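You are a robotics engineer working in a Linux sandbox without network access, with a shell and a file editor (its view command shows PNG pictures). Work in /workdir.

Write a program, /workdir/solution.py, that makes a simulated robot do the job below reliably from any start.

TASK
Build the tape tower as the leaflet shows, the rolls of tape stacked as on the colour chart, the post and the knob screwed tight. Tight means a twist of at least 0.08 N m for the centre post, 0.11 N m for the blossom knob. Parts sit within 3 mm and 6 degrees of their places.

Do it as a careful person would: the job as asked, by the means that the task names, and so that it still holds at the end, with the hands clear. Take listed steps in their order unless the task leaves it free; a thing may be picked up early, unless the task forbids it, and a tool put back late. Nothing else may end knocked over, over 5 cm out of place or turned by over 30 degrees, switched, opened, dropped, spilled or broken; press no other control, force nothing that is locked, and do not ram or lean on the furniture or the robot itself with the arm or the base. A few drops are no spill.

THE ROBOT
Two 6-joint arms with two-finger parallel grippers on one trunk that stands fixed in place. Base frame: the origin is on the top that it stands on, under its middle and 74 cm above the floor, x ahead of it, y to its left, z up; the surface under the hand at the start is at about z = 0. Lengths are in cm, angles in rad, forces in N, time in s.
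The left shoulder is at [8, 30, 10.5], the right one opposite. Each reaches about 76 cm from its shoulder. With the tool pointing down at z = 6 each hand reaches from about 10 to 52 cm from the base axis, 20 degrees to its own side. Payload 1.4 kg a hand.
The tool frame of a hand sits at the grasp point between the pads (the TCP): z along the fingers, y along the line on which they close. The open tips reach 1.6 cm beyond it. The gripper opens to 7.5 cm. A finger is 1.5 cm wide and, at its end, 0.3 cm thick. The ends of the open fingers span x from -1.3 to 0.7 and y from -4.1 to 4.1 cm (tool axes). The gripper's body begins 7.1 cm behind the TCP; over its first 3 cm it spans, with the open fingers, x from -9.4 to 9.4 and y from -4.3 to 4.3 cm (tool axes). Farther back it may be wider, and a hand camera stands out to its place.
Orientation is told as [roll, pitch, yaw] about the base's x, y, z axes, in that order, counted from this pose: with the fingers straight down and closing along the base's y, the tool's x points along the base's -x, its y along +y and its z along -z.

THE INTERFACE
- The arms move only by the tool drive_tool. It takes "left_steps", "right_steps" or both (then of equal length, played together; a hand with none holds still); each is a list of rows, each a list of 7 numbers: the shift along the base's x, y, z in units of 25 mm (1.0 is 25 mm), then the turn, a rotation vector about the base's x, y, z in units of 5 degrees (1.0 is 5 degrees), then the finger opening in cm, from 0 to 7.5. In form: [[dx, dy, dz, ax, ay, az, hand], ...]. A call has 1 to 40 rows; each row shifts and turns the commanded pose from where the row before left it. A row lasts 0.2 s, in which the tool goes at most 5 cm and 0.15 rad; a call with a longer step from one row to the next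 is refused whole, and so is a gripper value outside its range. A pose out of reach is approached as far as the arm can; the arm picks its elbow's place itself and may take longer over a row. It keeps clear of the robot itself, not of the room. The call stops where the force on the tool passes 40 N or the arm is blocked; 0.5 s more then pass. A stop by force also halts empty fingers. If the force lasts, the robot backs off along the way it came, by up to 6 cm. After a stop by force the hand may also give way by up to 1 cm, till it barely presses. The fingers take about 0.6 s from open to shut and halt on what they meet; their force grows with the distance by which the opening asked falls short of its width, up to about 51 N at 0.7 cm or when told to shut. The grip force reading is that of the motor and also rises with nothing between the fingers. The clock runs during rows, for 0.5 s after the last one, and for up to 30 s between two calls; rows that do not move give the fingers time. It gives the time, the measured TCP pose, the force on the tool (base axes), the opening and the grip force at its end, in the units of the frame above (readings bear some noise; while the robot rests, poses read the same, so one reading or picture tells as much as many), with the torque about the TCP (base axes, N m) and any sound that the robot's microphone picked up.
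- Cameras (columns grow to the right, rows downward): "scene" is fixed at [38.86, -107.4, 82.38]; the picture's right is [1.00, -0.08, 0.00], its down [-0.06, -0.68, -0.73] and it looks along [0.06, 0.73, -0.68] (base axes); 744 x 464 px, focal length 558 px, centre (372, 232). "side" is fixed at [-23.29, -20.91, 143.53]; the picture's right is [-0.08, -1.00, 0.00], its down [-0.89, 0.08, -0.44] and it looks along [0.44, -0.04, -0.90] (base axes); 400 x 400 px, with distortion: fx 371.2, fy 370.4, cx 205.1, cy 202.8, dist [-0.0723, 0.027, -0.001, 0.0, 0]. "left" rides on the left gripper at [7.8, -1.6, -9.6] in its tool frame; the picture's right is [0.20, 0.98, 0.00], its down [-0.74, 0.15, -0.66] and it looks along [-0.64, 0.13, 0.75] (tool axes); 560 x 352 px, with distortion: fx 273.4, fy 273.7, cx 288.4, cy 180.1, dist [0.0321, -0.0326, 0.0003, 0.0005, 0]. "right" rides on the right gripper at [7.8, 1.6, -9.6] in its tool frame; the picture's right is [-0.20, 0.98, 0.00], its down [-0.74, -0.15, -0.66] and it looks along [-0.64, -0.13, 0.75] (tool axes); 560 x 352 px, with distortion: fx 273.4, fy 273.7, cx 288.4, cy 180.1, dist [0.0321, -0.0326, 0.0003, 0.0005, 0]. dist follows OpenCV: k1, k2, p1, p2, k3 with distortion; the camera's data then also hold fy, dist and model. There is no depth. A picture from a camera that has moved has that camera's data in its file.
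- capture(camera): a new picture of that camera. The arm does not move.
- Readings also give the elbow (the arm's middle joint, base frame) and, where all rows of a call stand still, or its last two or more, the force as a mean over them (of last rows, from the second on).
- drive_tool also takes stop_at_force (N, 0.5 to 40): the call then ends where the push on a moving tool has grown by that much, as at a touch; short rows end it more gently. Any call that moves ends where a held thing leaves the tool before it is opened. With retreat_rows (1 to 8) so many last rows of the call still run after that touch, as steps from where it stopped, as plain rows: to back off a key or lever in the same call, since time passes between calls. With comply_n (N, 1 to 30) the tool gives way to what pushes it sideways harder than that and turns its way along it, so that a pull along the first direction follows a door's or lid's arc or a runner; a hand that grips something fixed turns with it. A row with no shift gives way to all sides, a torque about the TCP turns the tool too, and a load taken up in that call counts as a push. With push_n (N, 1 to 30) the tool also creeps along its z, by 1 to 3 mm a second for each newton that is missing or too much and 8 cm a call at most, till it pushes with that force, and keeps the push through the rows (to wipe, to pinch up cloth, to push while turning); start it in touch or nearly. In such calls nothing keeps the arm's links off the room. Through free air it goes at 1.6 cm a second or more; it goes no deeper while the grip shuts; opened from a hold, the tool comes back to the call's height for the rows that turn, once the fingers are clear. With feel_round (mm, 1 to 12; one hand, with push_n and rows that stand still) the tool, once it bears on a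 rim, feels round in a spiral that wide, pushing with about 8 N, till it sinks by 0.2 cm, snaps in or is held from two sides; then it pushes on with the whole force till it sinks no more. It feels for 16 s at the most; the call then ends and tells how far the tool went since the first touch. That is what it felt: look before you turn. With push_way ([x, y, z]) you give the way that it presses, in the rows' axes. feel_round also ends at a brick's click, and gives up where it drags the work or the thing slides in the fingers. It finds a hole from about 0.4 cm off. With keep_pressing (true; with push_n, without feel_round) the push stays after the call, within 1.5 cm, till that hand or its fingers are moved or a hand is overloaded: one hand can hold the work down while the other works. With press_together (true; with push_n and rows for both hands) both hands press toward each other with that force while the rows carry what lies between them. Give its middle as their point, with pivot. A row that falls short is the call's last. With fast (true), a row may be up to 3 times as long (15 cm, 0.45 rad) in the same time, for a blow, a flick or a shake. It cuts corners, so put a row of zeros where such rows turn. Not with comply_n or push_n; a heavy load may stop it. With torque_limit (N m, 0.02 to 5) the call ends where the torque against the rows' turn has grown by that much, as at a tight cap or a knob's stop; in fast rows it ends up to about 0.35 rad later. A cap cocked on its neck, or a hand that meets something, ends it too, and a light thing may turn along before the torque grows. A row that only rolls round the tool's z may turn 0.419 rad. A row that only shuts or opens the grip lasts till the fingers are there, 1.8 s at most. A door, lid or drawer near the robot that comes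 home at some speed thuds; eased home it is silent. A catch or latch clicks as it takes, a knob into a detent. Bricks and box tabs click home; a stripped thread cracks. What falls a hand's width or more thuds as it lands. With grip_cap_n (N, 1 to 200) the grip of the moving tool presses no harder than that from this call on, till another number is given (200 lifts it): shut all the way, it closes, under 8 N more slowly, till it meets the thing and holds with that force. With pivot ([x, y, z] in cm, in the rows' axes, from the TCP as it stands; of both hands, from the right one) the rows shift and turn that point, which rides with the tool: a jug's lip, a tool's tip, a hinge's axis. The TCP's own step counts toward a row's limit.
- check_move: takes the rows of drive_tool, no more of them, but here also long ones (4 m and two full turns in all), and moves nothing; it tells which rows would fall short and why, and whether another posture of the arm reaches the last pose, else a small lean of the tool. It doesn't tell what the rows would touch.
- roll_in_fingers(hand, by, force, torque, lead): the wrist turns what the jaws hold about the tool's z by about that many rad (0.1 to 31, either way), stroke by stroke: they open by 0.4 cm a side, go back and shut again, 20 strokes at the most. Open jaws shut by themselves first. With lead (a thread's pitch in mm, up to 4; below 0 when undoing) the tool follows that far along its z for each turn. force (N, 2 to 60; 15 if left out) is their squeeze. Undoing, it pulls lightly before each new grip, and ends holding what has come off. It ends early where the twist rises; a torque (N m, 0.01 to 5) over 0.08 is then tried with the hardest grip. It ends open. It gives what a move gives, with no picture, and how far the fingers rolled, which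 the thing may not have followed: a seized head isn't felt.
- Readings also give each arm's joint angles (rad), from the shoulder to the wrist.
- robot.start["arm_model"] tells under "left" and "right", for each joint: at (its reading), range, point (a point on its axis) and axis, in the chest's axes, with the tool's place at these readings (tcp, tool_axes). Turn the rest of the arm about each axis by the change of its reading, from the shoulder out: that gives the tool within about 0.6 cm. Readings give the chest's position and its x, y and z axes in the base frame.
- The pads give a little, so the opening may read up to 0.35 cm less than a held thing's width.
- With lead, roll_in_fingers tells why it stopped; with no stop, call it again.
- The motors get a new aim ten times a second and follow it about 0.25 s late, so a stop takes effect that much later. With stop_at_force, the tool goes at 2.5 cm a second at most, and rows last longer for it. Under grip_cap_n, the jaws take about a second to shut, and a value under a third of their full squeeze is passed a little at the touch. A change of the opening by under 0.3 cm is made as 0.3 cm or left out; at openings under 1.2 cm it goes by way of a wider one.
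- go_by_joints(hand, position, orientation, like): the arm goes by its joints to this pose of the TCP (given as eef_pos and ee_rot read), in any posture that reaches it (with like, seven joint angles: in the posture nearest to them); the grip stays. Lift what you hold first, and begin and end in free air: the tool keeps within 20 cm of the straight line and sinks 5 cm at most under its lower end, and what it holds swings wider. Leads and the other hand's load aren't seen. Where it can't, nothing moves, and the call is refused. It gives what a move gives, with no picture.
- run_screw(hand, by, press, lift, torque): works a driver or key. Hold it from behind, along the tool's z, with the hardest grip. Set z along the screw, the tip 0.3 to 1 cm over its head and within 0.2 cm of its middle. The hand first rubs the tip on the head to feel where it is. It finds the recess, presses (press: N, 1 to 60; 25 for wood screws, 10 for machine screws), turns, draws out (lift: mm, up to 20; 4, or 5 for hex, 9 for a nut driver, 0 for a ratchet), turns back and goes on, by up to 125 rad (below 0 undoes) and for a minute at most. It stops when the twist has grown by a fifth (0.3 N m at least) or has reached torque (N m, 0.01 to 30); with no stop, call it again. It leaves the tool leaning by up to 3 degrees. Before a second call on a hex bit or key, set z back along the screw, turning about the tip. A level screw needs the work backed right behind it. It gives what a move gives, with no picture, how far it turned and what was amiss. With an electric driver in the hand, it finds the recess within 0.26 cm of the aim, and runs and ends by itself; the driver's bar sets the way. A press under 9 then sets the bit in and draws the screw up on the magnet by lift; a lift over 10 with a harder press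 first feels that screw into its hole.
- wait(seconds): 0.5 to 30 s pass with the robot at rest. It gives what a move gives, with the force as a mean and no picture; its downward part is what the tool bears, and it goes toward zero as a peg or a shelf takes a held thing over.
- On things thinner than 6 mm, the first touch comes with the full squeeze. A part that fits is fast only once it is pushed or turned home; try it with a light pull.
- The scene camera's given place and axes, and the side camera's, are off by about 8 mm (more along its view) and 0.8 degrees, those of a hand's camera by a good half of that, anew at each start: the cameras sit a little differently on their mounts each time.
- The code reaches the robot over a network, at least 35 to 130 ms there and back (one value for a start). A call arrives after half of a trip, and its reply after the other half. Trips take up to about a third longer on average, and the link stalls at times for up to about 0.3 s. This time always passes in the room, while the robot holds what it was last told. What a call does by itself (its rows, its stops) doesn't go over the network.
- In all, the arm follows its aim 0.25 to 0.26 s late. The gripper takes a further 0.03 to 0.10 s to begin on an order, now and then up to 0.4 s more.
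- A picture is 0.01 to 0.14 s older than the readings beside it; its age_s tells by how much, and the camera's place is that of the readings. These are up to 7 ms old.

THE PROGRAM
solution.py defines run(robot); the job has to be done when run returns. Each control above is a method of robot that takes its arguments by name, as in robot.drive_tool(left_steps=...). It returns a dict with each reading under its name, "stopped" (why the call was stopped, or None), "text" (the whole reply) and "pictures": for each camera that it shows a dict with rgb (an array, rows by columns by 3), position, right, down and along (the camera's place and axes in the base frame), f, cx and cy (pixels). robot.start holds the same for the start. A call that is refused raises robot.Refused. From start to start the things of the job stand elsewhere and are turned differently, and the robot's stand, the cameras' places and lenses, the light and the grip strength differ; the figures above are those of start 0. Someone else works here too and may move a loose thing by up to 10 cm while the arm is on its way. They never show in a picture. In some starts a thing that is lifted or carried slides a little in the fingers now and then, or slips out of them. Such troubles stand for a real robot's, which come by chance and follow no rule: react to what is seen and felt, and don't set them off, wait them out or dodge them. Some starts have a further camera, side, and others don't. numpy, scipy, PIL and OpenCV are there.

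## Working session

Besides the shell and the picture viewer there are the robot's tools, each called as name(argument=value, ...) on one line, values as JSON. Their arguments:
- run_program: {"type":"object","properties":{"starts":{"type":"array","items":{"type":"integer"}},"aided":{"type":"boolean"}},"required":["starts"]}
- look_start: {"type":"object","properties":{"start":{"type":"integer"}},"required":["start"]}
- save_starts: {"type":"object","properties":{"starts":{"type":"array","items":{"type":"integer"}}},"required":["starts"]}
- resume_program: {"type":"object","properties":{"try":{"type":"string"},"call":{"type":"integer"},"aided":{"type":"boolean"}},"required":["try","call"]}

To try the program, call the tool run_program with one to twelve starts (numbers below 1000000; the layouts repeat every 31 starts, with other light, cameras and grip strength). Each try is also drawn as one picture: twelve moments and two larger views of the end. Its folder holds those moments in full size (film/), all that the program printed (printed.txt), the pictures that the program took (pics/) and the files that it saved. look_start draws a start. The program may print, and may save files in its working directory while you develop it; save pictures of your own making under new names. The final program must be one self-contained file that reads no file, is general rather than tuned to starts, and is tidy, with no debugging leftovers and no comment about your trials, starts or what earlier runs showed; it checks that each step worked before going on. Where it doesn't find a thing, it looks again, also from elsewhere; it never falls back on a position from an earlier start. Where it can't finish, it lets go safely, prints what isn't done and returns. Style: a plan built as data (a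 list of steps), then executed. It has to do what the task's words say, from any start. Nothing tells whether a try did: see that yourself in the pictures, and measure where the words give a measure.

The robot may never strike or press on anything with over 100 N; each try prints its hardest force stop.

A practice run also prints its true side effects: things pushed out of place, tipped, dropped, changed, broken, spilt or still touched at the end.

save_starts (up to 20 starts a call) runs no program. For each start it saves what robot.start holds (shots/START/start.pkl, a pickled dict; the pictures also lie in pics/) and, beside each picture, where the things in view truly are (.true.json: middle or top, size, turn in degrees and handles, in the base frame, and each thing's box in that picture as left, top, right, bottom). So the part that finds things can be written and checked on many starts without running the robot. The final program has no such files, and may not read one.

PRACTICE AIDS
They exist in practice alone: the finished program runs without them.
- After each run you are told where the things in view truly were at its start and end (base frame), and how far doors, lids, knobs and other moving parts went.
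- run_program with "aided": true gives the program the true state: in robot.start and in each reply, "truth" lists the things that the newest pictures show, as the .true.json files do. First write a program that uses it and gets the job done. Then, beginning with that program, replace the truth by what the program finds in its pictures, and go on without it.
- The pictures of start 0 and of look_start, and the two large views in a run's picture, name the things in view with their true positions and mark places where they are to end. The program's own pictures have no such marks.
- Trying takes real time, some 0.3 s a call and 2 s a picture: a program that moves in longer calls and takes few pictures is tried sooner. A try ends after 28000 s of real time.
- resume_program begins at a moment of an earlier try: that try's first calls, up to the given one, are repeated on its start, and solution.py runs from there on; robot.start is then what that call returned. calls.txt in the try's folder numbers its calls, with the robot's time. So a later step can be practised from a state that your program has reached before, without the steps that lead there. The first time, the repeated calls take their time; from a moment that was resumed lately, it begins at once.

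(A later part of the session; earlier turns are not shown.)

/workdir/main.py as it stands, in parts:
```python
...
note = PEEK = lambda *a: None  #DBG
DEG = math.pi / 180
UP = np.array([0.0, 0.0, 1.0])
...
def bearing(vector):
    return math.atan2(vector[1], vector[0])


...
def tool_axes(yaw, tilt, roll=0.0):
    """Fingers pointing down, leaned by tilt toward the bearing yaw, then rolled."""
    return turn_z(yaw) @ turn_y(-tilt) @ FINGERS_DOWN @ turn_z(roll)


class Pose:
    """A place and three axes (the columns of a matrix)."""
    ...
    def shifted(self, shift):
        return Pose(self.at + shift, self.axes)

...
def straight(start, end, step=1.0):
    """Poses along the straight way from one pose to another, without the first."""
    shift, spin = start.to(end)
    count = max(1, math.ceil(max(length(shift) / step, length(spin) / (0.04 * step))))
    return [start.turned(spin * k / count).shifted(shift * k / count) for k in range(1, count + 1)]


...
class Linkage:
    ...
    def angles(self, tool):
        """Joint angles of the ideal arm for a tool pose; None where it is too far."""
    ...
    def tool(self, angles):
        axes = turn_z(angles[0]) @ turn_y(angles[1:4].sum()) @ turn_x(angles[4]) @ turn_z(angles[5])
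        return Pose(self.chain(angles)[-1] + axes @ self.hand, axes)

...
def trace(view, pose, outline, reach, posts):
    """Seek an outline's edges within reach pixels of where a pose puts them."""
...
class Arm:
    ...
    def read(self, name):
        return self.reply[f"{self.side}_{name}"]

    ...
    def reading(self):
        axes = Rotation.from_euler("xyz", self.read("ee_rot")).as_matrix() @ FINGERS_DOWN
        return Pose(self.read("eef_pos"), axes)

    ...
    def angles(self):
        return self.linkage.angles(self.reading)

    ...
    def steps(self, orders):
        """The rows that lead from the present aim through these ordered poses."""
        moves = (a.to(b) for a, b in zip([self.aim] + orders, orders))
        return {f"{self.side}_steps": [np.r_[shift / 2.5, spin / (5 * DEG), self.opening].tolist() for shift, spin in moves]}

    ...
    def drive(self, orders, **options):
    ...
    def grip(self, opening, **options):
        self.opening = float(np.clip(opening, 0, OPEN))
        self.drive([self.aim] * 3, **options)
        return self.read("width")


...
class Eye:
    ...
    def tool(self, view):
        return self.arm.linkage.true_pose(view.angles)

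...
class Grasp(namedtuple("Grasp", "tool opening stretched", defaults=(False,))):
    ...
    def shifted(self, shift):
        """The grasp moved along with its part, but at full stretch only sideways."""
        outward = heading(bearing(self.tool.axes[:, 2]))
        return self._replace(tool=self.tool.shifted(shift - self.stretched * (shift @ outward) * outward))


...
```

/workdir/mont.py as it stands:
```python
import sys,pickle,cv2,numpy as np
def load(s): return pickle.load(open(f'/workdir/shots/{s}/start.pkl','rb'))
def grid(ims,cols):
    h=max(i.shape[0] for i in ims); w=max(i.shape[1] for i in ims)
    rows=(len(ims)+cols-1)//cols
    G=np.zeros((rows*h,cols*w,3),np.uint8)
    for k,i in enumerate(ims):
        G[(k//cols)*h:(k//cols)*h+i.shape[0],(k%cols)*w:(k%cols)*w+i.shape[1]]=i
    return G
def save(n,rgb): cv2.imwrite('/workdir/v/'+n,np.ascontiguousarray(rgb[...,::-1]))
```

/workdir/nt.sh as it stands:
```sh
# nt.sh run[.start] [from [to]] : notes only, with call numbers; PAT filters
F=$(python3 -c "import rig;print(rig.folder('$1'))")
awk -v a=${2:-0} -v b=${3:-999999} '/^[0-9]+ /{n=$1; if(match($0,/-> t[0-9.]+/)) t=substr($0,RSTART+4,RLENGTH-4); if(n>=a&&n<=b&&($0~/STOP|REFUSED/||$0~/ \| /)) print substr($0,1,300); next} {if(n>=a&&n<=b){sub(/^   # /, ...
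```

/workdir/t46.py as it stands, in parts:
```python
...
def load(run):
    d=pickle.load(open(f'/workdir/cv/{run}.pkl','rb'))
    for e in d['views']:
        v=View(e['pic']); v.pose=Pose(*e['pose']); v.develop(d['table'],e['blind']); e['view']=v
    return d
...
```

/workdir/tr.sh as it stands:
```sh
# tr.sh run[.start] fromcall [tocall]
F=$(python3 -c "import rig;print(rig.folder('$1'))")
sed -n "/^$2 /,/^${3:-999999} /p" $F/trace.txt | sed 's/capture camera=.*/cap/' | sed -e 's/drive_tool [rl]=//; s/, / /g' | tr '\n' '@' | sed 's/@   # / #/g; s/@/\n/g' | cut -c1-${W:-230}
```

resume_program(try="048_start71", call=536)

```text
start 71: the program ran to its end; ended at 687 s after 74 calls; force stops 0; side effects: none; picture: runs/051_start71/film.png
truly, at the start (base frame, cm): wooden spindle middle [37.0, 34.9, 3.8], turned 93.0 degrees; wooden spindle middle [59.3, 14.7, 3.8], turned -105.0 degrees; wooden spindle middle [82.6, 37.1, 3.8], turned -7.0 degrees; red tape roll middle [57.6, 59.0, 0.8], turned -37.0 degrees; orange tape roll middle [19.5, 6.2, 0.8], turned 124.0 degrees; yellow tape roll middle [75.7, 38.4, 0.8], turned -40.0 degrees; white tape roll middle [2.7, 17.4, 0.8], turned 111.0 degrees; blue tape roll middle [48.7, 10.1, 0.8], turned -4.0 degrees; teal tape roll middle [51.6, 34.9, 0.8], turned -48.0 degrees; green tape roll middle [14.1, 13.8, 0.8], turned 69.0 degrees; grey tape roll middle [42.0, 45.0, 0.8], turned 64.0 degrees; black tape roll middle [55.0, 26.2, 0.8], turned 41.0 degrees; brown tape roll middle [24.8, 33.6, 0.8], turned -131.0 degrees; purple tape roll middle [24.1, 17.4, 0.8], turned 161.0 degrees; pink tape roll middle [44.6, 2.2, 0.8], turned -145.0 degrees; pink top plate middle [32.1, -2.6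, 1.0], turned 48.0 degrees
truly, at the end (base frame, cm): wooden spindle middle [46.4, 23.2, 5.8], turned 73.0 degrees; wooden spindle middle [40.5, 17.3, 5.8], turned -93.0 degrees; wooden spindle middle [38.3, 25.3, 5.8], turned -33.0 degrees; red tape roll middle [46.4, 23.1, 2.8], turned -63.0 degrees; orange tape roll middle [46.5, 23.0, 4.3], turned 178.0 degrees; yellow tape roll middle [46.4, 23.1, 5.8], turned -46.0 degrees; white tape roll middle [2.7, 17.4, 0.8], turned 111.0 degrees; blue tape roll middle [48.7, 10.1, 0.8], turned -4.0 degrees; teal tape roll middle [51.6, 34.9, 0.8], turned -48.0 degrees; green tape roll middle [14.1, 13.8, 0.8], turned 69.0 degrees; grey tape roll middle [42.0, 45.0, 0.8], turned 64.0 degrees; black tape roll middle [55.0, 26.2, 0.8], turned 41.0 degrees; brown tape roll middle [24.8, 33.6, 0.8], turned -131.0 degrees; purple tape roll middle [24.1, 17.4, 0.8], turned 161.0 degrees; pink tape roll middle [44.6, 2.2, 0.8], turned -145.0 degrees; pink top plate middle [32.1, -2.6, 1.0], turned 48.0 degrees
```

```bash
cd /workdir; PAT=PROBE W=220 sh nt.sh 51.71 | head -20; sh nt.sh 48.71 520 545 | head -30; grep -n "robot's body" -r runs/048_start71/calls.txt | head -3 | cut -c1-400
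```

```text
538 PROBE foot [6. 29.99 .] true-reading [.38 2.12 -.86]
549 PROBE 4.3 18 tilt -30 tip [2.28 17.19 10.06] lag [. . .] [.2, 1.1, .1] []
550 PROBE 1.9 21 unreachable
561 PROBE 4.3 16 tilt -20 tip [4.37 16.13 4.72] lag [. . .] [-.1, -.6, 2.8] []
562 PROBE 6 19 unreachable
562 PROBE 3 19.5 unreachable
562 PROBE 0 21 unreachable
573 PROBE -1 18 tilt -20 tip [3.37 15.99 10.43] lag [. . .] [-.6, -.7, -.6] []
585 PROBE -3 16 tilt 0 tip [3.37 16. 10.43] lag [. . .] [-.1, .4, .0] []
597 PROBE -3 19 tilt -20 tip [3.37 16. 10.43] lag [. . .] [.2, -.6, -1.3] []
609 PROBE 8 18 tilt -30 tip [8.21 18.01 3.61] lag [.2 .01 .11] [.0, -2.7, .3] []
610 PROBE 5 21.5 unreachable
528 REST yellow .09 [-.06 .]
531 CONFIRM yellow [-.02 -.05 .02] .0 .74 25
531 DONE stack the yellow roll at the back left
532 fetch white [.58 17.05 .] r 14 [-82.73 10.] 6.6
534 hover True [.02 .11 .49]
537 near [.05 -.2 -.21] .58 88 [-.03 .03 -.01] .75 57
538 drive_tool l=n4 d[-.53, -.79, -4.09] r[.4, 1.3, -.0] w6.6 -> t591.8 [.74, 15.42, 7.29] F[-.7, -.9, .3] T[.03, -.03, -.05] w6.58/0.1 STOP stopped in row 4 (left hand): the force on the tool passed 
538 TROUBLE stack the white roll at the back left stopped in row 4 (left hand): the force on the tool passed its limit at 43 N (the readings are from after the stop) (hand on the robot's body); the co
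539 drive_tool l=n3 d[.0, .0, .0] r[.0, .0, .0] w7.5 -> t593.1 [.7, 15.42, 7.28] F[-.5, .6, .4] T[-.01, -.04, -.02] w7.5/0.1 | stops so far: 1, the hardest at 43 N
540 drive_tool l=n3 d[-.26, .78, 3.98] r[.2, .3, .1] w7.5 -> t594.3 [.68, 16.7, 10.94] F[.4, -.1, -1.7] T[-.03, .0, -.05] w7.5/0.0 | stops so far: 1, the hardest at 43 N
542 drive_tool l=n17 d[36.07, -7.82, 9.65] r[-7.6, -7.6, 93.9] w7.5 -> t599.0 [36.34, 8.96, 20.85] F[-4.4, 3.7, -4.0] T[-.1, -.02, -.06] w7.5/0.1 | stops so far: 1, the hardest at 43 N
543 overlook [39.59 21.61 -.11] 15.5 .73 170
544 fetch white [.59 17.15 .49] r 14 [-172.84 10.] 6.6
545 drive_tool l=n31 d[-34.84, 6.98, -10.08] r[16.4, 7.4, -183.0] w6.6 -> t606.4 [1.75, 15.72, 10.68] F[1.2, -.6, 1.4] T[.07, -.05, -.03] w6.61/0.1 | stops so far: 1, the hardest at 43 N
```

```bash
cd /workdir; sh tr.sh 51.71 538 600 | cut -c1-330 | grep -v "^5[0-9][0-9] drive_tool l=n1 " | head -30; sh tr.sh 51.71 540 543 | cut -c1-600;  sh tr.sh 51.71 563 565 | cut -c1-600
```

```text
538 n3 d[0.0 0.0 0.0] r[0.0 0.0 0.0] w0.0 -> t627.6 [0.12 15.6 12.96] F[-0.4 0.1 0.1] T[-0.03 0.01 0.0] w0.0/0.1 #PROBE foot [ 6.   29.99  0.  ] true-reading [ 0.38  2.12 -0.86]
539 n9 d[3.47 1.34 -0.2] r[46.3 -0.9 -14.5] w0.0 -> t629.4 [2.18 16.89 11.63] F[-1.3 0.3 -0.2] T[-0.02 -0.01 0.05] w0.0/0.0 | left hand out of reach approached as far as the arm can: row 6 (row 6: the arm would meet the robot's bo
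540 n2 d[0.0 0.0 0.0] r[0.0 0.0 0.0] w0.0 -> t630.3 [2.17 16.88 11.63] F[-1.1 0.7 -0.5] T[0.0 -0.01 0.0] w0.0/0.1
541 n3 d[2.01 0.32 1.26] r[18.7 1.6 -5.2] w0.0 -> t631.1 [2.17 16.88 11.63] F[0.1 0.6 0.4] T[-0.03 -0.02 0.02] w0.0/0.0 | left hand out of reach approached as far as the arm can: row 1 (row 1: the arm would meet the robot's body; 
542 n3 d[2.02 0.33 0.26] r[18.7 1.6 -5.2] w0.0 -> t631.9 [2.17 16.88 11.63] F[-0.3 -0.4 -0.9] T[0.0 0.0 -0.02] w0.0/0.0 | left hand out of reach approached as far as the arm can: row 1 (row 1: the arm would meet the robot's body; 
543 n3 d[2.02 0.33 -0.74] r[18.7 1.6 -5.2] w0.0 -> t632.6 [2.17 16.88 11.63] F[-0.1 0.1 -0.1] T[-0.02 -0.01 -0.03] w0.0/0.0 | left hand out of reach approached as far as the arm can: row 1 (row 1: the arm would meet the robot's bo
544 n3 d[2.02 0.33 -1.74] r[18.7 1.6 -5.2] w0.0 -> t633.4 [2.17 16.88 11.63] F[-0.5 0.5 -0.9] T[-0.01 -0.02 0.05] w0.0/0.1 | left hand out of reach approached as far as the arm can: row 1 (row 1: the arm would meet the robot's bod
545 n3 d[2.02 0.33 -2.74] r[18.7 1.6 -5.2] w0.0 -> t634.1 [2.17 16.88 11.63] F[-0.7 0.5 -0.7] T[-0.04 0.01 0.04] w0.0/0.0 | left hand out of reach approached as far as the arm can: row 1 (row 1: the arm would meet the robot's body
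546 n3 d[2.02 0.33 -3.74] r[18.7 1.6 -5.2] w0.0 -> t634.9 [2.17 16.88 11.63] F[-0.6 0.8 -0.4] T[0.0 -0.01 0.01] w0.0/0.0 | left hand out of reach approached as far as the arm can: row 1 (row 1: the arm would meet the robot's body;
547 n3 d[2.02 0.33 -4.74] r[18.7 1.6 -5.2] w0.0 -> t635.6 [2.17 16.88 11.63] F[0.0 0.6 -0.4] T[0.01 -0.01 0.02] w0.0/0.1 | left hand out of reach approached as far as the arm can: row 1 (row 1: the arm would meet the robot's body;
548 n3 d[2.02 0.33 -5.74] r[18.7 1.6 -5.2] w0.0 -> t636.4 [2.17 16.87 11.63] F[-0.1 1.1 0.0] T[0.0 0.02 0.01] w0.0/0.1 | left hand out of reach approached as far as the arm can: row 1 (row 1: the arm would meet the robot's body; s
549 n3 d[2.02 0.34 -6.74] r[18.7 1.6 -5.2] w0.0 -> t637.1 [2.18 16.87 11.63] F[0.2 1.1 0.1] T[-0.01 -0.02 0.0] w0.0/0.2 | left hand out of reach approached as far as the arm can: row 1 (row 1: the arm would meet the robot's body; 
550 n6 d[2.01 0.34 2.76] r[18.7 1.6 -5.2] w0.0 -> t638.3 [2.83 16.65 12.24] F[-0.6 1.7 -0.6] T[-0.09 0.02 -0.03] w0.0/0.0 | left hand out of reach approached as far as the arm can: row 3 (row 3: joint 4 at its end (1 is at the sho
551 n9 d[1.4 -1.19 2.26] r[3.2 2.0 -2.5] w0.0 -> t639.5 [3.07 16.44 12.23] F[0.0 0.3 -1.0] T[-0.08 0.0 0.04] w0.0/0.0 | left hand out of reach approached as far as the arm can: row 3 (row 3: joint 4 at its end (1 is at the shoulde
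552 n2 d[0.0 0.0 0.0] r[0.0 0.0 0.0] w0.0 -> t640.4 [3.07 16.44 12.23] F[-0.5 0.5 -0.7] T[-0.07 0.0 -0.02] w0.0/0.0
553 n1 d[1.16 -0.98 0.77] r[3.0 1.6 -2.5] w0.0 -> t641.2 [3.1 16.22 12.16] F[-0.9 -2.8 1.1] T[-0.04 -0.07 -0.02] w0.0/0.0 | left hand out of reach approached as far as the arm can: row 1 (row 1: joint 4 at its end (1 is at the sho
554 n1 d[1.13 -0.76 -0.16] r[2.7 1.4 -1.9] w0.0 -> t641.9 [3.72 15.94 11.98] F[-0.4 3.1 -1.3] T[-0.12 0.0 0.02] w0.0/0.1 | left hand out of reach approached as far as the arm can: row 1 (row 1: joint 4 at its end (1 is at the shou
555 n1 d[0.51 -0.48 -0.98] r[1.4 0.7 -1.0] w0.0 -> t642.7 [4.32 15.75 11.23] F[-0.4 1.3 0.8] T[0.02 -0.02 0.01] w0.0/0.1
556 n1 d[0.0 0.0 -1.0] r[0.0 0.0 0.0] w0.0 -> t643.5 [4.29 15.64 10.29] F[0.0 -0.3 0.6] T[0.04 0.03 0.01] w0.0/0.1
557 n1 d[0.0 0.0 -1.0] r[0.0 0.0 0.0] w0.0 -> t644.3 [4.21 15.65 9.27] F[0.8 -0.5 0.8] T[0.0 0.02 -0.02] w0.0/0.1
558 n1 d[0.0 0.0 -1.0] r[0.0 0.0 0.0] w0.0 -> t645.1 [4.19 15.68 8.26] F[0.0 1.5 0.2] T[0.05 -0.02 -0.08] w0.0/0.1
559 n1 d[0.0 0.0 -1.0] r[0.0 0.0 0.0] w0.0 -> t645.9 [4.26 15.71 7.34] F[-0.1 -0.5 0.5] T[0.01 0.01 0.02] w0.0/0.1
560 n1 d[0.0 0.0 -1.0] r[0.0 0.0 0.0] w0.0 -> t646.6 [4.24 15.58 6.37] F[-0.3 0.0 0.3] T[0.01 0.01 0.0] w0.0/0.0
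561 n1 d[0.0 0.0 -1.0] r[0.0 0.0 0.0] w0.0 -> t647.4 [4.3 15.57 6.22] F[-0.1 -0.6 2.8] T[0.09 0.06 0.05] w0.0/1.1 | left hand out of reach approached as far as the arm can: row 1 (row 1: the arm would meet the robot's body; short 
562 n6 d[-0.07 -0.11 8.28] r[-0.8 0.2 0.1] w0.0 -> t648.9 [4.26 15.29 11.76] F[0.5 -0.1 -0.9] T[-0.08 -0.02 0.0] w0.0/0.1 | left hand out of reach approached as far as the arm can: row 5 (row 5: joint 4 at its end (1 is at the sho
563 n9 d[-5.54 2.24 2.74] r[0.1 -0.2 -23.3] w0.0 -> t649.7 [3.94 15.25 11.89] F[0.7 2.1 -0.7] T[-0.12 0.05 0.05] w0.0/0.0 | left hand out of reach approached as far as the arm can: row 1 (row 1: joint 4 at its end (1 is at the sho
564 n2 d[0.0 0.0 0.0] r[0.0 0.0 0.0] w0.0 -> t650.6 [3.94 15.26 11.89] F[-0.2 0.7 -0.3] T[-0.07 0.05 -0.02] w0.0/0.0
565 n3 d[-5.22 2.28 1.11] r[0.7 -0.1 -22.1] w0.0 -> t651.4 [3.28 15.46 11.94] F[1.9 0.4 -1.6] T[-0.11 0.02 0.0] w0.0/0.0 | left hand out of reach approached as far as the arm can: row 1 (row 1: the arm would meet the robot's body;
566 n3 d[-4.56 2.07 0.06] r[0.8 -0.3 -19.4] w0.0 -> t652.2 [3.28 15.46 11.94] F[-0.3 -0.6 -0.1] T[-0.08 0.0 -0.02] w0.0/0.0 | left hand out of reach approached as far as the arm can: row 1 (row 1: the arm would meet the robot's bo
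567 n3 d[-4.56 2.07 -0.94] r[0.8 -0.3 -19.4] w0.0 -> t653.1 [3.28 15.46 11.94] F[1.2 -0.4 -0.9] T[-0.09 0.0 0.01] w0.0/0.0 | left hand out of reach approached as far as the arm can: row 1 (row 1: the arm would meet the robot's bod
540 n2 d[0.0 0.0 0.0] r[0.0 0.0 0.0] w0.0 -> t630.3 [2.17 16.88 11.63] F[-1.1 0.7 -0.5] T[0.0 -0.01 0.0] w0.0/0.1
541 n3 d[2.01 0.32 1.26] r[18.7 1.6 -5.2] w0.0 -> t631.1 [2.17 16.88 11.63] F[0.1 0.6 0.4] T[-0.03 -0.02 0.02] w0.0/0.0 | left hand out of reach approached as far as the arm can: row 1 (row 1: the arm would meet the robot's body; 
542 n3 d[2.02 0.33 0.26] r[18.7 1.6 -5.2] w0.0 -> t631.9 [2.17 16.88 11.63] F[-0.3 -0.4 -0.9] T[0.0 0.0 -0.02] w0.0/0.0 | left hand out of reach approached as far as the arm can: row 1 (row 1: the arm would meet the robot's body; 
543 n3 d[2.02 0.33 -0.74] r[18.7 1.6 -5.2] w0.0 -> t632.6 [2.17 16.88 11.63] F[-0.1 0.1 -0.1] T[-0.02 -0.01 -0.03] w0.0/0.0 | left hand out of reach approached as far as the arm can: row 1 (row 1: the arm would meet the robot's bo
563 n9 d[-5.54 2.24 2.74] r[0.1 -0.2 -23.3] w0.0 -> t649.7 [3.94 15.25 11.89] F[0.7 2.1 -0.7] T[-0.12 0.05 0.05] w0.0/0.0 | left hand out of reach approached as far as the arm can: row 1 (row 1: joint 4 at its end (1 is at the sho
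564 n2 d[0.0 0.0 0.0] r[0.0 0.0 0.0] w0.0 -> t650.6 [3.94 15.26 11.89] F[-0.2 0.7 -0.3] T[-0.07 0.05 -0.02] w0.0/0.0
565 n3 d[-5.22 2.28 1.11] r[0.7 -0.1 -22.1] w0.0 -> t651.4 [3.28 15.46 11.94] F[1.9 0.4 -1.6] T[-0.11 0.02 0.0] w0.0/0.0 | left hand out of reach approached as far as the arm can: row 1 (row 1: the arm would meet the robot's body;
```

```bash
cd /workdir; cat lay.py | head -40; cat nt.sh; ls runs | tail -42 | tr '\n' ' '; ls runs/048_start71; sed -n 150,207p src/p1_base.py
```

```text
from main import *
import pickle
from mont import load
np.set_printoptions(precision=2,suppress=True,linewidth=200)
class R: pass
def scene(s):
    d=pickle.load(open(f'/workdir/sv/{s}.pkl','rb')); r=R(); r.start=load(s); sc=Scout(r,d['side']); b=sc.bench
    sc.arm.linkage.errors,sc.eye.offset=d['errors'],d['offset']
    b.parts=[Part(k,upright(at,yaw),tone,w) for k,at,yaw,tone,w in d['parts']]
    b.tower=Tower(upright(*d['tower'])); b.boards=[Board(upright(at,yaw),w,h,l,None) for at,yaw,w,h,l in d['boards']]; b.stands=d['stands']
    return sc
# nt.sh run[.start] [from [to]] : notes only, with call numbers; PAT filters
F=$(python3 -c "import rig;print(rig.folder('$1'))")
awk -v a=${2:-0} -v b=${3:-999999} '/^[0-9]+ /{n=$1; if(match($0,/-> t[0-9.]+/)) t=substr($0,RSTART+4,RLENGTH-4); if(n>=a&&n<=b&&($0~/STOP|REFUSED/||$0~/ \| /)) print substr($0,1,300); next} {if(n>=a&&n<=b){sub(/^   # /,""); print n, $0}}' $F/trace.txt | grep -Ev "${NOT:- low }" | grep -E "${PAT:-.}" | sed 's/  */ /g; s/\[ /[/g; s/ \]/]/g; s/-0\. /0 /g; s/-0\.\]/0]/g; s/\([ []-\?\)0\./\1./g' | cut -c1-${W:-200}
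037_start79 038_start31 038_start38 038_start39 038_start41 038_start42 038_start43 039_start42 039_start43 039_start45 039_start46 039_start47 039_start50 040_start43 040_start50 040_start51 040_start52 040_start53 040_start54 040_start56 040_start57 041_start43 041_start53 041_start54 041_start56 041_start58 041_start59 041_start60 041_start61 043_start40 043_start49 044_start40 045_start40 046_start40 047_start40 048_start102 048_start111 048_start71 048_start80 049_start71 050_start71 051_start71 __pycache__
calls.txt
film
film.png
pics
printed.txt
solution.py
tape.pkl
trace.txt
used.py
    def turned(self, vector, pivot=None):
        pivot = self.at if pivot is None else pivot
        matrix = turn(vector)
        return Pose(pivot + matrix @ (self.at - pivot), matrix @ self.axes)

    def to(self, other):
        """The shift and the turn that lead to another pose."""
        return other.at - self.at, turn_vector(other.axes @ self.axes.T)

    @property
    def yaw(self):
        return bearing(self.axes[:, 0])

    @property
    def lean(self):
        return math.acos(np.clip(self.axes[2, 2], -1, 1))


def upright(at, yaw=0.0):
    return Pose(at, turn_z(yaw))


def straight(start, end, step=1.0):
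    """Poses along the straight way from one pose to another, without the first."""
    shift, spin = start.to(end)
    count = max(1, math.ceil(max(length(shift) / step, length(spin) / (0.04 * step))))
    return [start.turned(spin * k / count).shifted(shift * k / count) for k in range(1, count + 1)]


# -------------------------------------------------------------- kinematics

class Linkage:
    """Closed-form kinematics of one arm, with the errors of its readings.

    errors: zero offsets of joints 2 to 6, sag of joints 2 to 4 under the arm's
    weight, two tilts of the foot and its height.
    """

    ERROR_SPREAD = np.array([1.5 * DEG, 1.5 * DEG, 3 * DEG, 3 * DEG, 4 * DEG,
                             0.5 * DEG, 0.5 * DEG, 0.5 * DEG, 1.5 * DEG, 1.5 * DEG, 0.6])

    def __init__(self, model, chest):
        joints = [k for k, (low, high) in enumerate(model["range"]) if high > low]
        points = np.array(model["point"])[joints] + chest
        axes = np.array(model["axis"])[joints]
        tool = Pose(np.array(model["tcp"]) + chest, squared(np.array(model["tool_axes"]).T))
        wrist = points[4] + axes[4] * ((points[5] - points[4]) @ axes[4])
        self.foot = points[0] * [1, 1, 0]
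        self.shoulder = (apart(points[1], points[0]), points[1][2])
        self.links = [length(b - a) for a, b in zip(points[1:4], [points[2], points[3], wrist])]
        self.hand = (tool.at - wrist) @ tool.axes
        self.errors = np.zeros(len(self.ERROR_SPREAD))
        now = self.angles(tool)
        side, frame = heading(now[0] + 90 * DEG), turn_z(now[0]) @ turn_y(now[1:4].sum())
        sense = np.sign((axes * [UP, side, side, side, frame[:, 0], tool.axes[:, 2]]).sum(1))
        room = np.array(model["range"])[joints] - np.array(model["at"])[joints, None]
        self.limits = np.sort(now[:, None] + sense[:, None] * room)
```

```bash
cd /workdir; ls shots | tr '\n' ' '; ls shots/9 shots/9/pics; cat > t67.py <<'E'
import glob,re,json,numpy as np
np.set_printoptions(precision=2,suppress=True,linewidth=200)
def truth(l):
    T={}
    for f in glob.glob(f'shots/{l}/**/*.true.json',recursive=True):
        d=json.load(open(f)); d=d if isinstance(d,list) else d.get('things',d)
        for t in d:
            if 'roll' in t['name']: T[t['name'].split()[0]]=np.array(t['middle'][:2])
    return T
if __name__=='__main__':
  for d in sorted(glob.glob('runs/03[89]_*')+glob.glob('runs/04[018]_*')):
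    s=int(d.split('start')[1]); T=truth(s%31); E={}
    try: txt=open(d+'/trace.txt').read()
    except: continue
    for m in re.finditer(r'# fetch (\w+) \[\s*(\S+)\s+(\S+)\s+\S+\s*\].*?\n(?:.*\n){1,6}?\s+# hover True \[\s*(\S+)\s+(\S+)',txt):
        if m[1] in T and m[1] not in E: E[m[1]]=np.array([float(m[2])+float(m[4]),float(m[3])+float(m[5])])
    k=[c for c in E if np.linalg.norm(E[c]-T[c])<5]
    if len(k)<5: continue
    foot=np.array([6,30 if s%31 not in (0,1,2,10,11,12,13,14,15,16,19,20,22,25,28,29,30) else -30])
    e=np.array([E[c]-foot for c in k]); t=np.array([T[c]-foot for c in k])
    A=np.concatenate([np.c_[np.ones(len(e)),0*e[:,0],e[:,0],-e[:,1]],np.c_[0*e[:,0],np.ones(len(e)),e[:,1],e[:,0]]]); y=np.r_[(t-e)[:,0],(t-e)[:,1]]
    x=np.linalg.lstsq(A,y,rcond=None)[0]
    print(d[5:],s%31,len(k),'shift',x[:2],'scale %.3f rot %.1f'%(x[2],np.degrees(x[3])),'res %.2f'%np.std(A@x-y))
E
python3 t67.py
```

```text
0 1 10 102 11 111 12 13 133 14 142 15 16 164 17 173 18 19 2 20 21 22 23 24 25 26 27 28 29 3 30 31 32 33 34 35 36 37 38 39 4 40 49 5 6 7 71 8 80 9 shots/9:
pics
start.pkl

shots/9/pics:
000_left.json
000_left.png
000_left.true.json
000_right.json
000_right.png
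000_right.true.json
000_scene.json
000_scene.png
000_scene.true.json
000_side.json
000_side.png
000_side.true.jsonTraceback (most recent call last):
  File "/workdir/t67.py", line 12, in <module>
    s=int(d.split('start')[1]); T=truth(s%31); E={}
                                  ~~~~~^^^^^^
  File "/workdir/t67.py", line 8, in truth
    if 'roll' in t['name']: T[t['name'].split()[0]]=np.array(t['middle'][:2])
                                                             ~^^^^^^^^^^
KeyError: 'middle'
```

```bash
cd /workdir; head -c 900 shots/9/pics/000_scene.true.json; echo; grep -o '"name": "[^"]*"' shots/9/pics/000_scene.true.json | sort | uniq -c
```

```text
{"time_s": 0.0, "things": [{"name": "wooden spindle", "centre": [37.0, 34.9, 3.8], "size": [2.7, 2.7, 7.5], "yaw": 93.0, "tilt": 0, "foot_top_z": [0.0, 7.5], "box": [288, 241, 299, 261]}, {"name": "wooden spindle", "centre": [59.3, 14.7, 3.8], "size": [2.7, 2.7, 7.5], "yaw": -105.0, "tilt": 0, "foot_top_z": [0.0, 7.5], "box": [345, 178, 354, 197]}, {"name": "wooden spindle", "centre": [82.6, 37.1, 3.8], "size": [2.7, 2.7, 7.5], "yaw": -7.0, "tilt": 0, "foot_top_z": [0.0, 7.5], "box": [270, 136, 280, 156]}, {"name": "red tape roll", "centre": [57.6, 59.0, 0.8], "size": [4.1, 4.1, 1.5], "yaw": -37.0, "tilt": 0, "foot_top_z": [0.0, 1.5], "box": [205, 208, 219, 221]}, {"name": "orange tape roll", "centre": [19.5, 6.2, 0.8], "size": [4.1, 4.1, 1.5], "yaw": 124.0, "tilt": 0, "foot_top_z": [0.0, 1.5], "box": [393, 283, 407, 298]}, {"name": "yellow tape roll", "centre": [75.7, 38.4, 0.8], "size"
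      1 "name": "black tape roll"
      1 "name": "blue tape roll"
      1 "name": "brown tape roll"
      1 "name": "green tape roll"
      1 "name": "grey tape roll"
      1 "name": "orange tape roll"
      1 "name": "pink tape roll"
      1 "name": "pink top plate"
      1 "name": "purple tape roll"
      1 "name": "red tape roll"
      1 "name": "teal tape roll"
      1 "name": "white tape roll"
      3 "name": "wooden spindle"
      1 "name": "yellow tape roll"
```

```bash
cd /workdir; sed -i "s/t\['middle'\]/t['centre']/" t67.py; python3 t67.py
```

```text
039_start42 11 11 shift [1.42 0.36] scale 0.000 rot 0.1 res 0.04
039_start45 14 12 shift [-0.92 -0.04] scale 0.001 rot -0.1 res 0.07
039_start46 15 12 shift [-0.18  0.42] scale 0.001 rot 0.4 res 0.07
039_start47 16 11 shift [ 0.04 -0.04] scale 0.001 rot 0.6 res 0.08
039_start50 19 12 shift [ 0.87 -0.31] scale -0.001 rot -0.1 res 0.06
040_start50 19 12 shift [ 0.86 -0.31] scale -0.001 rot -0.1 res 0.05
040_start51 20 12 shift [ 0.34 -0.11] scale 0.003 rot -0.9 res 0.06
040_start52 21 11 shift [ 1.26 -0.29] scale 0.002 rot 0.4 res 0.07
040_start53 22 12 shift [-0.02 -0.21] scale 0.004 rot -0.5 res 0.05
040_start54 23 12 shift [-0.93 -0.12] scale 0.003 rot -0.2 res 0.06
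040_start57 26 12 shift [-1.74 -0.01] scale 0.004 rot -0.2 res 0.08
041_start43 12 12 shift [-1.54 -0.11] scale 0.006 rot -0.6 res 0.06
041_start54 23 12 shift [-0.93 -0.11] scale 0.004 rot -0.2 res 0.06
041_start56 25 12 shift [ 0.2 -0.3] scale 0.006 rot -0.5 res 0.03
041_start58 27 11 shift [-0.11 -0.  ] scale 0.003 rot -0.1 res 0.06
041_start59 28 11 shift [ 0.36 -0.48] scale 0.003 rot -0.3 res 0.04
041_start60 29 12 shift [ 2.17 -0.15] scale -0.009 rot -1.2 res 0.46
041_start61 30 10 shift [ 0.05 -0.24] scale 0.005 rot -0.3 res 0.06
048_start102 9 11 shift [2.01 0.01] scale -0.006 rot 0.6 res 0.29
048_start111 18 9 shift [1.21 0.18] scale -0.002 rot -0.3 res 0.07
048_start71 9 11 shift [2.01 0.1 ] scale -0.005 rot 0.5 res 0.26
```

```bash
cd /workdir; python3 - <<'E'
s=open('t67.py').read()
s=s.replace("    x=np.linalg.lstsq","    u=e/np.linalg.norm(e,axis=1)[:,None]; A=np.c_[A,np.r_[u[:,0],u[:,1]]]\n    x=np.linalg.lstsq").replace("'res %.2f'","'radial %.2f'%x[4],'res %.2f'")
open('t67.py','w').write(s)
E
python3 t67.py; python3 - <<'E'
import pickle
for s in (0,9,71,11,26,29,12):
    d=pickle.load(open(f'/workdir/shots/{s}/start.pkl','rb')); m=d['arm_model']['left']
    print(s,d['chest position'],m['point'][0],m['point'][1],d['left_eef_pos'],m['tcp'],d['left_elbow'],[round(x,2) for x in d['pictures']['scene']['position']])
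E
```

```text
039_start42 11 11 shift [1.42 0.36] scale 0.001 rot 0.1 radial -0.01 res 0.04
039_start45 14 12 shift [-0.97 -0.05] scale -0.002 rot -0.1 radial 0.16 res 0.06
039_start46 15 12 shift [-0.18  0.41] scale -0.001 rot 0.4 radial 0.09 res 0.06
039_start47 16 11 shift [ 0.05 -0.05] scale 0.004 rot 0.7 radial -0.09 res 0.07
039_start50 19 12 shift [ 0.87 -0.31] scale -0.002 rot -0.1 radial 0.01 res 0.06
040_start50 19 12 shift [ 0.87 -0.31] scale -0.000 rot -0.1 radial -0.02 res 0.05
040_start51 20 12 shift [ 0.35 -0.1 ] scale 0.004 rot -1.0 radial -0.05 res 0.06
040_start52 21 11 shift [ 1.26 -0.29] scale 0.001 rot 0.4 radial 0.03 res 0.06
040_start53 22 12 shift [-0.02 -0.21] scale 0.003 rot -0.5 radial 0.01 res 0.05
040_start54 23 12 shift [-0.93 -0.11] scale 0.002 rot -0.2 radial 0.06 res 0.06
040_start57 26 12 shift [-1.73 -0.01] scale 0.005 rot -0.2 radial -0.04 res 0.07
041_start43 12 12 shift [-1.54 -0.11] scale 0.007 rot -0.6 radial -0.02 res 0.06
041_start54 23 12 shift [-0.93 -0.1 ] scale 0.003 rot -0.2 radial 0.01 res 0.06
041_start56 25 12 shift [ 0.21 -0.29] scale 0.007 rot -0.5 radial -0.04 res 0.03
041_start58 27 11 shift [-0.11  0.01] scale 0.002 rot -0.1 radial 0.05 res 0.06
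041_start59 28 11 shift [ 0.36 -0.47] scale 0.004 rot -0.3 radial -0.02 res 0.04
041_start60 29 12 shift [ 2.15 -0.27] scale -0.036 rot -1.1 radial 1.22 res 0.43
041_start61 30 10 shift [ 0.04 -0.26] scale 0.003 rot -0.3 radial 0.11 res 0.06
048_start102 9 11 shift [2.   0.06] scale -0.010 rot 0.5 radial 0.15 res 0.29
048_start111 18 9 shift [1.16 0.19] scale -0.005 rot -0.3 radial 0.20 res 0.05
048_start71 9 11 shift [2.   0.16] scale -0.009 rot 0.4 radial 0.17 res 0.26
0 [0.01, 0.01, 10.51] [6.0, 30.0, -4.09] [8.0, 29.98, 0.0] [30.41, 29.74, 14.73] [30.41, 29.74, 4.23] [10.3, 30.01, 36.81] [np.float64(38.86), np.float64(-107.4), np.float64(82.38)]
9 [0.01, 0.0, 10.51] [6.0, 30.0, -4.09] [8.0, 29.98, 0.0] [39.8, 29.67, 10.42] [39.8, 29.65, -0.09] [19.4, 29.9, 34.31] [np.float64(-79.24), np.float64(31.31), np.float64(152.34)]
71 [-0.0, -0.01, 10.5] [6.0, 30.0, -4.09] [8.0, 29.98, 0.0] [39.81, 29.65, 10.39] [39.82, 29.65, -0.11] [19.4, 29.92, 34.3] [np.float64(111.83), np.float64(110.02), np.float64(93.33)]
11 [0.0, 0.0, 10.5] [6.0, 30.0, -4.09] [8.0, 29.98, 0.0] [30.38, 29.71, 14.19] [30.37, 29.7, 3.68] [10.19, 30.01, 36.81] [np.float64(71.15), np.float64(-121.51), np.float64(95.75)]
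26 [0.01, 0.0, 10.5] [6.0, 30.0, -4.09] [8.0, 29.99, 0.0] [39.92, 29.71, 11.83] [39.92, 29.72, 1.35] [19.51, 29.91, 34.3] [np.float64(-37.41), np.float64(-67.09), np.float64(98.5)]
29 [-0.01, -0.0, 10.51] [6.0, 30.0, -4.09] [8.0, 29.98, 0.0] [30.59, 29.71, 12.76] [30.58, 29.71, 2.25] [10.1, 30.0, 36.81] [np.float64(77.86), np.float64(-122.07), np.float64(108.36)]
12 [-0.02, -0.01, 10.49] [6.0, 30.0, -4.09] [8.0, 29.98, 0.0] [30.51, 29.79, 17.92] [30.52, 29.79, 7.41] [-1.42, 30.1, 35.2] [np.float64(48.08), np.float64(-108.08), np.float64(70.43)]
```

```bash
cd /workdir; cat > hook.py <<'E'
import main,re
from main import *
def hook(b,plan,r):
    arm=b.arm; L=arm.linkage; arm.aim=arm.reading
    base=arm.reading; arm.drive(straight(arm.aim,base.shifted(7*UP),1.0))
    arm.grip(0)
    def pose(x,y,z,tilt):
        at=np.array([x,y,z]); ax=tool_axes(bearing(at-L.foot),tilt*DEG); return Pose(at-1.6*ax[:,2],ax)
    home=pose(6,52,12,-10)
    arm.drive([L.tool(a) for a in np.linspace(arm.angles,arm.angles+[0,-.1,-.3,.4,0,0],4)[1:]])
    a=L.angles(home); mid=arm.angles.copy(); mid[0]=a[0]
    arm.drive([L.tool(q) for q in np.linspace(L.angles(pose(12,12,14,0)),a,30)])
    r.note('PROBE at',arm.reading.at)
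    def scan(name,pts,tilt):
        ps=[pose(*p,tilt) for p in pts]
        t=arm.robot.check_move(**arm.steps(ps))['text']
        m=re.search(r'rows? (\d+)',t)
        r.note('PROBE',name,tilt,np.array(pts[int(m[1])-1]) if m and 'short' in t else 'free',t[:150])
    for z in (2,4,5,6,7):
        scan('in z%g'%z,[(6,y,z) for y in np.arange(47,35.2,-.3)],-40)
    for x,y in ((6,41),(6,39),(3,40),(1,40),(9,40),(11,40)):
        scan('down',[(6,47,9)]+[(x,y,z) for z in np.arange(9,0,-.3)],-40)
    return []
E
```

```text
(no output)
```

resume_program(try="048_start71", call=536)

```text
start 71: the program ran to its end; ended at 637 s after 15 calls; force stops 0; side effects: none; picture: runs/052_start71/film.png
truly, at the start (base frame, cm): wooden spindle middle [37.0, 34.9, 3.8], turned 93.0 degrees; wooden spindle middle [59.3, 14.7, 3.8], turned -105.0 degrees; wooden spindle middle [82.6, 37.1, 3.8], turned -7.0 degrees; red tape roll middle [57.6, 59.0, 0.8], turned -37.0 degrees; orange tape roll middle [19.5, 6.2, 0.8], turned 124.0 degrees; yellow tape roll middle [75.7, 38.4, 0.8], turned -40.0 degrees; white tape roll middle [2.7, 17.4, 0.8], turned 111.0 degrees; blue tape roll middle [48.7, 10.1, 0.8], turned -4.0 degrees; teal tape roll middle [51.6, 34.9, 0.8], turned -48.0 degrees; green tape roll middle [14.1, 13.8, 0.8], turned 69.0 degrees; grey tape roll middle [42.0, 45.0, 0.8], turned 64.0 degrees; black tape roll middle [55.0, 26.2, 0.8], turned 41.0 degrees; brown tape roll middle [24.8, 33.6, 0.8], turned -131.0 degrees; purple tape roll middle [24.1, 17.4, 0.8], turned 161.0 degrees; pink tape roll middle [44.6, 2.2, 0.8], turned -145.0 degrees; pink top plate middle [32.1, -2.6, 1.0], turned 48.0 degrees
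truly, at the end (base frame, cm): wooden spindle middle [46.4, 23.2, 5.8], turned 73.0 degrees; wooden spindle middle [40.5, 17.3, 5.8], turned -93.0 degrees; wooden spindle middle [38.3, 25.3, 5.8], turned -33.0 degrees; red tape roll middle [46.4, 23.1, 2.8], turned -63.0 degrees; orange tape roll middle [46.5, 23.0, 4.3], turned 178.0 degrees; yellow tape roll middle [46.4, 23.1, 5.8], turned -46.0 degrees; white tape roll middle [2.7, 17.4, 0.8], turned 111.0 degrees; blue tape roll middle [48.7, 10.1, 0.8], turned -4.0 degrees; teal tape roll middle [51.6, 34.9, 0.8], turned -48.0 degrees; green tape roll middle [14.1, 13.8, 0.8], turned 69.0 degrees; grey tape roll middle [42.0, 45.0, 0.8], turned 64.0 degrees; black tape roll middle [55.0, 26.2, 0.8], turned 41.0 degrees; brown tape roll middle [24.8, 33.6, 0.8], turned -131.0 degrees; purple tape roll middle [24.1, 17.4, 0.8], turned 161.0 degrees; pink tape roll middle [44.6, 2.2, 0.8], turned -145.0 degrees; pink top plate middle [32.1, -2.6, 1.0], turned 48.0 degrees
```

```bash
cd /workdir; PAT=PROBE W=260 sh nt.sh 52.71 | head -20
```

```text
540 PROBE at [6.5 53.59 13.45]
541 PROBE in z2 -40 [6. 39.8 2.] left hand would fall short: row 25, 26, 27, 28, 29, 30, 31, 32, 33, 34, 35, 36, 37, 38, 39, 40 (row 25: the arm would meet the robot's body; short by 
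542 PROBE in z4 -40 [6. 47. 4.] left hand would fall short: row 1, 23, 24, 25, 26, 27, 28, 29, 30, 31, 32, 33, 34, 35, 36, 37, 38, 39, 40 (row 1: joint 4 at its end (1 is at the shou
543 PROBE in z5 -40 [6. 47. 5.] left hand would fall short: row 1, 2, 3, 4, 5, 6, 23, 24, 25, 26, 27, 28, 29, 30, 31, 32, 33, 34, 35, 36, 37, 38, 39, 40 (row 1: joint 4 at its end (1
544 PROBE in z6 -40 [6. 47. 6.] left hand would fall short: row 1, 2, 3, 4, 5, 6, 7, 8, 9, 10, 11, 12, 13, 14, 26, 27, 28, 29, 30, 31, 32, 33, 34, 35, 36, 37, 38, 39, 40 (row 1: join
545 PROBE in z7 -40 [6. 47. 7.] left hand would fall short: row 1, 2, 3, 4, 5, 6, 7, 8, 9, 10, 11, 12, 13, 14, 15, 16, 17, 18, 19, 20, 21, 22, 23, 24 (row 1: joint 4 at its end (1 is
546 PROBE down -40 [6 47 9] left hand would fall short: row 1, 2, 3, 4, 5, 6, 7, 8, 9, 10 (row 1: joint 4 at its end (1 is at the shoulder); short by 5.2 cm and .506 rad; anothe
547 PROBE down -40 [6 47 9] left hand would fall short: row 1, 2, 3, 4, 5, 6, 7, 13, 14, 15, 16, 17, 18, 19, 20, 21, 22, 23, 24, 25, 26, 27, 28, 29, 30, 31 (row 1: joint 4 at its
548 PROBE down -40 [6 47 9] left hand would fall short: row 1, 2, 3, 4, 5, 6, 7, 8, 9, 16, 17, 18, 19, 20, 21, 22, 23, 24, 25, 26, 27, 28, 29, 30, 31 (row 1: joint 4 at its end (
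549 PROBE down -40 [6 47 9] left hand would fall short: row 1, 2, 3, 4, 5, 6, 7, 8, 9, 10 (row 1: joint 4 at its end (1 is at the shoulder); short by 5.2 cm and .506 rad; anothe
550 PROBE down -40 [6 47 9] left hand would fall short: row 1, 2, 3, 4, 5, 6, 7, 8, 9 (row 1: joint 4 at its end (1 is at the shoulder); short by 5.2 cm and .506 rad; another po
551 PROBE down -40 [6 47 9] left hand would fall short: row 1, 2, 3, 4, 5, 6, 7, 8, 9, 10 (row 1: joint 4 at its end (1 is at the shoulder); short by 5.2 cm and .506 rad; anothe
```

```bash
cd /workdir; rm hook.py; cat t64.py t65.py t30.py; cat > t68.py <<'E'
import glob,json,numpy as np
for l in range(31):
    T={}
    for f in glob.glob(f'shots/{l}/pics/*.true.json'):
        for t in json.load(open(f))['things']: T[t['name']+str(t['centre'])]=np.array(t['centre'][:2])
    foot=np.array([6,30 if l not in (0,1,2,10,11,12,13,14,15,16,19,20,22,25,28,29,30) else -30])
    for k,p in T.items():
        d=np.abs(p-foot)-[3.6,10]; g=np.hypot(*np.maximum(d,0))
        if g<9: print(l,k.split('[')[0],(p-foot).round(1),'box %.1f r %.1f'%(g,np.linalg.norm(p-foot)))
E
python3 t68.py
```

```text
import rig,glob,re,pickle,sys; from main import *
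np.set_printoptions(precision=1,suppress=True,linewidth=200)
class R: pass
rows=[]
for f in sorted(glob.glob('runs/0[2-4]*_start*')):
    try: lines=open(f+'/trace.txt').read().split('\n')
    except: continue
    near=[int(l.split()[0]) for l in lines if ' drive_tool ' in l and '-> t' in l and (lambda p: math.hypot(p[0]-6,abs(p[1])-30)<23 and p[2]<14)(eval(re.search(r'-> t\S+ (\[.*?\])',l).group(1)))]
    if not near: continue
    t=rig.read(f+'/tape.pkl'); r=R(); r.start=t[0][2]
    if 'arm_model' not in r.start: continue
    eyes={s:Eye(Arm(r,s)) for s in('left','right')}
    for n in near:
        name,k,rep=t[n]; s='left' if 'left_steps' in k else 'right'; e=eyes[s]; e.arm.reply=rep
        a=e.arm.angles; L=e.arm.linkage; sh,el,_,_=L.chain(a); cam=e.arm.reading.place(e.given.at)
        loc=turn_z(-a[0])@(cam-sh); u=(el-sh)/length(el-sh); along=(cam-sh)@u; d=length(cam-sh-max(along,0)*u)
        rows.append((f[5:],n,s,*loc,along,d,rep[s+'_force'][2],bool(rep['stopped']),a[1]/DEG,a[5]/DEG,*(turn_z(-a[0])@(e.arm.reading.at-sh)),a/DEG,L.limits/DEG))
pickle.dump(rows,open('/tmp/self.pkl','wb'))
import pickle,numpy as np,cv2
np.set_printoptions(precision=1,suppress=True,linewidth=200)
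rows=pickle.load(open('/tmp/self.pkl','rb'))
for r in rows:
    if (r[8]>7 or r[9]) and r[7]<13 or r[0].startswith('048') and r[7]<9.5 and r[0].endswith('71'): print(r[0],r[1],r[2],'cam',np.array(r[3:6]),'along %.1f d %.1f Fz %.0f'%r[6:9],r[9],'lift %.0f roll %.0f'%r[10:12],np.array(r[12:]))
from lay import *
import sys,time
for s in map(int,sys.argv[1:]):
    sc=scene(s); b=sc.bench; P=Planner(b); out=[]; t=time.time()
    if s==5: b.parts.append(Part('spindle',upright([13.7,34.6,0])))
    for st in make_plan():
        if st.action is not Builder.install: continue
        seat=st.seat; part=b.part_for(seat)
        if part is None: out.append('MISSING '+seat.kind); b.tower.filled.append(seat); continue
        r=apart(part.pose.at,sc.foot); goal=Goal(b.tower.place(seat),[h-seat.height for h in LEDGES[seat.kind]])
        if next(P.grasps(part,goal),None) is None:
            g=next(P.grasps(part,None),None)
            h=None if g else next((x for k in HOOKS.get(part.kind,()) for x in P.hauls(part,k)),None)
            out.append('%s@%.0f:%s'%(seat.colour or part.kind,r,'t%.0f o%.1f'%(facing(g.tool)[1]/DEG,g.opening) if g else 'haul t%.0f d%.0f %s'%(math.acos(-h[0].axes[2,2])/DEG,length(h[1]),'BORE' if apart(h[0].at,sc.foot)<r else '') if h else 'NONE'))
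        b.parts.remove(part); b.tower.filled.append(seat)
    print(s,' | '.join(out),'%.0fs'%(time.time()-t),flush=True)
1 yellow tape roll [-1.  17.2] box 7.2 r 17.2
2 black tape roll [ 3.8 14. ] box 4.0 r 14.5
3 blue tape roll [ -5.5 -11.6] box 2.5 r 12.8
3 green tape roll [11.1 -5.9] box 7.5 r 12.6
4 brown tape roll [ 8.  -9.4] box 4.4 r 12.3
5 white tape roll [ -3.9 -12.3] box 2.3 r 12.9
5 purple tape roll [ 7.9 -8.9] box 4.3 r 11.9
6 white tape roll [  9.9 -15. ] box 8.0 r 18.0
6 black tape roll [ 6.2 -8.2] box 2.6 r 10.3
6 purple tape roll [ 7. 11.] box 3.5 r 13.0
7 white tape roll [ -2.9 -14.6] box 4.6 r 14.9
7 brown tape roll [11.4 -8.6] box 7.8 r 14.3
8 blue tape roll [ -4.8 -12.3] box 2.6 r 13.2
8 teal tape roll [11.3 -6.6] box 7.7 r 13.1
9 white tape roll [ -3.3 -12.6] box 2.6 r 13.0
9 green tape roll [  8.1 -16.2] box 7.7 r 18.1
11 red tape roll [ 6.5 15.9] box 6.6 r 17.2
13 purple tape roll [11.3  8.4] box 7.7 r 14.1
14 grey tape roll [11.6 -3. ] box 8.0 r 12.0
15 red tape roll [11.   3.9] box 7.4 r 11.7
15 black tape roll [ 11.8 -12.6] box 8.6 r 17.3
16 blue tape roll [9.2 3. ] box 5.6 r 9.7
17 wooden spindle [-2.3 18.4] box 8.4 r 18.5
17 yellow tape roll [ 9.2 -4.8] box 5.6 r 10.4
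17 brown tape roll [  7.  -14.3] box 5.5 r 15.9
18 green tape roll [12.3 -5.6] box 8.7 r 13.5
19 grey tape roll [12.2 -5. ] box 8.6 r 13.2
21 purple tape roll [10.2 -4.9] box 6.6 r 11.3
23 green tape roll [ -4.6 -16.3] box 6.4 r 16.9
24 red tape roll [  5.6 -11.1] box 2.3 r 12.4
26 purple tape roll [10.6 -0.1] box 7.0 r 10.6
28 wooden spindle [-0.1 14.7] box 4.7 r 14.7
28 black tape roll [ 6.  11.3] box 2.7 r 12.8
30 teal tape roll [ 5.5 11.9] box 2.7 r 13.1
```

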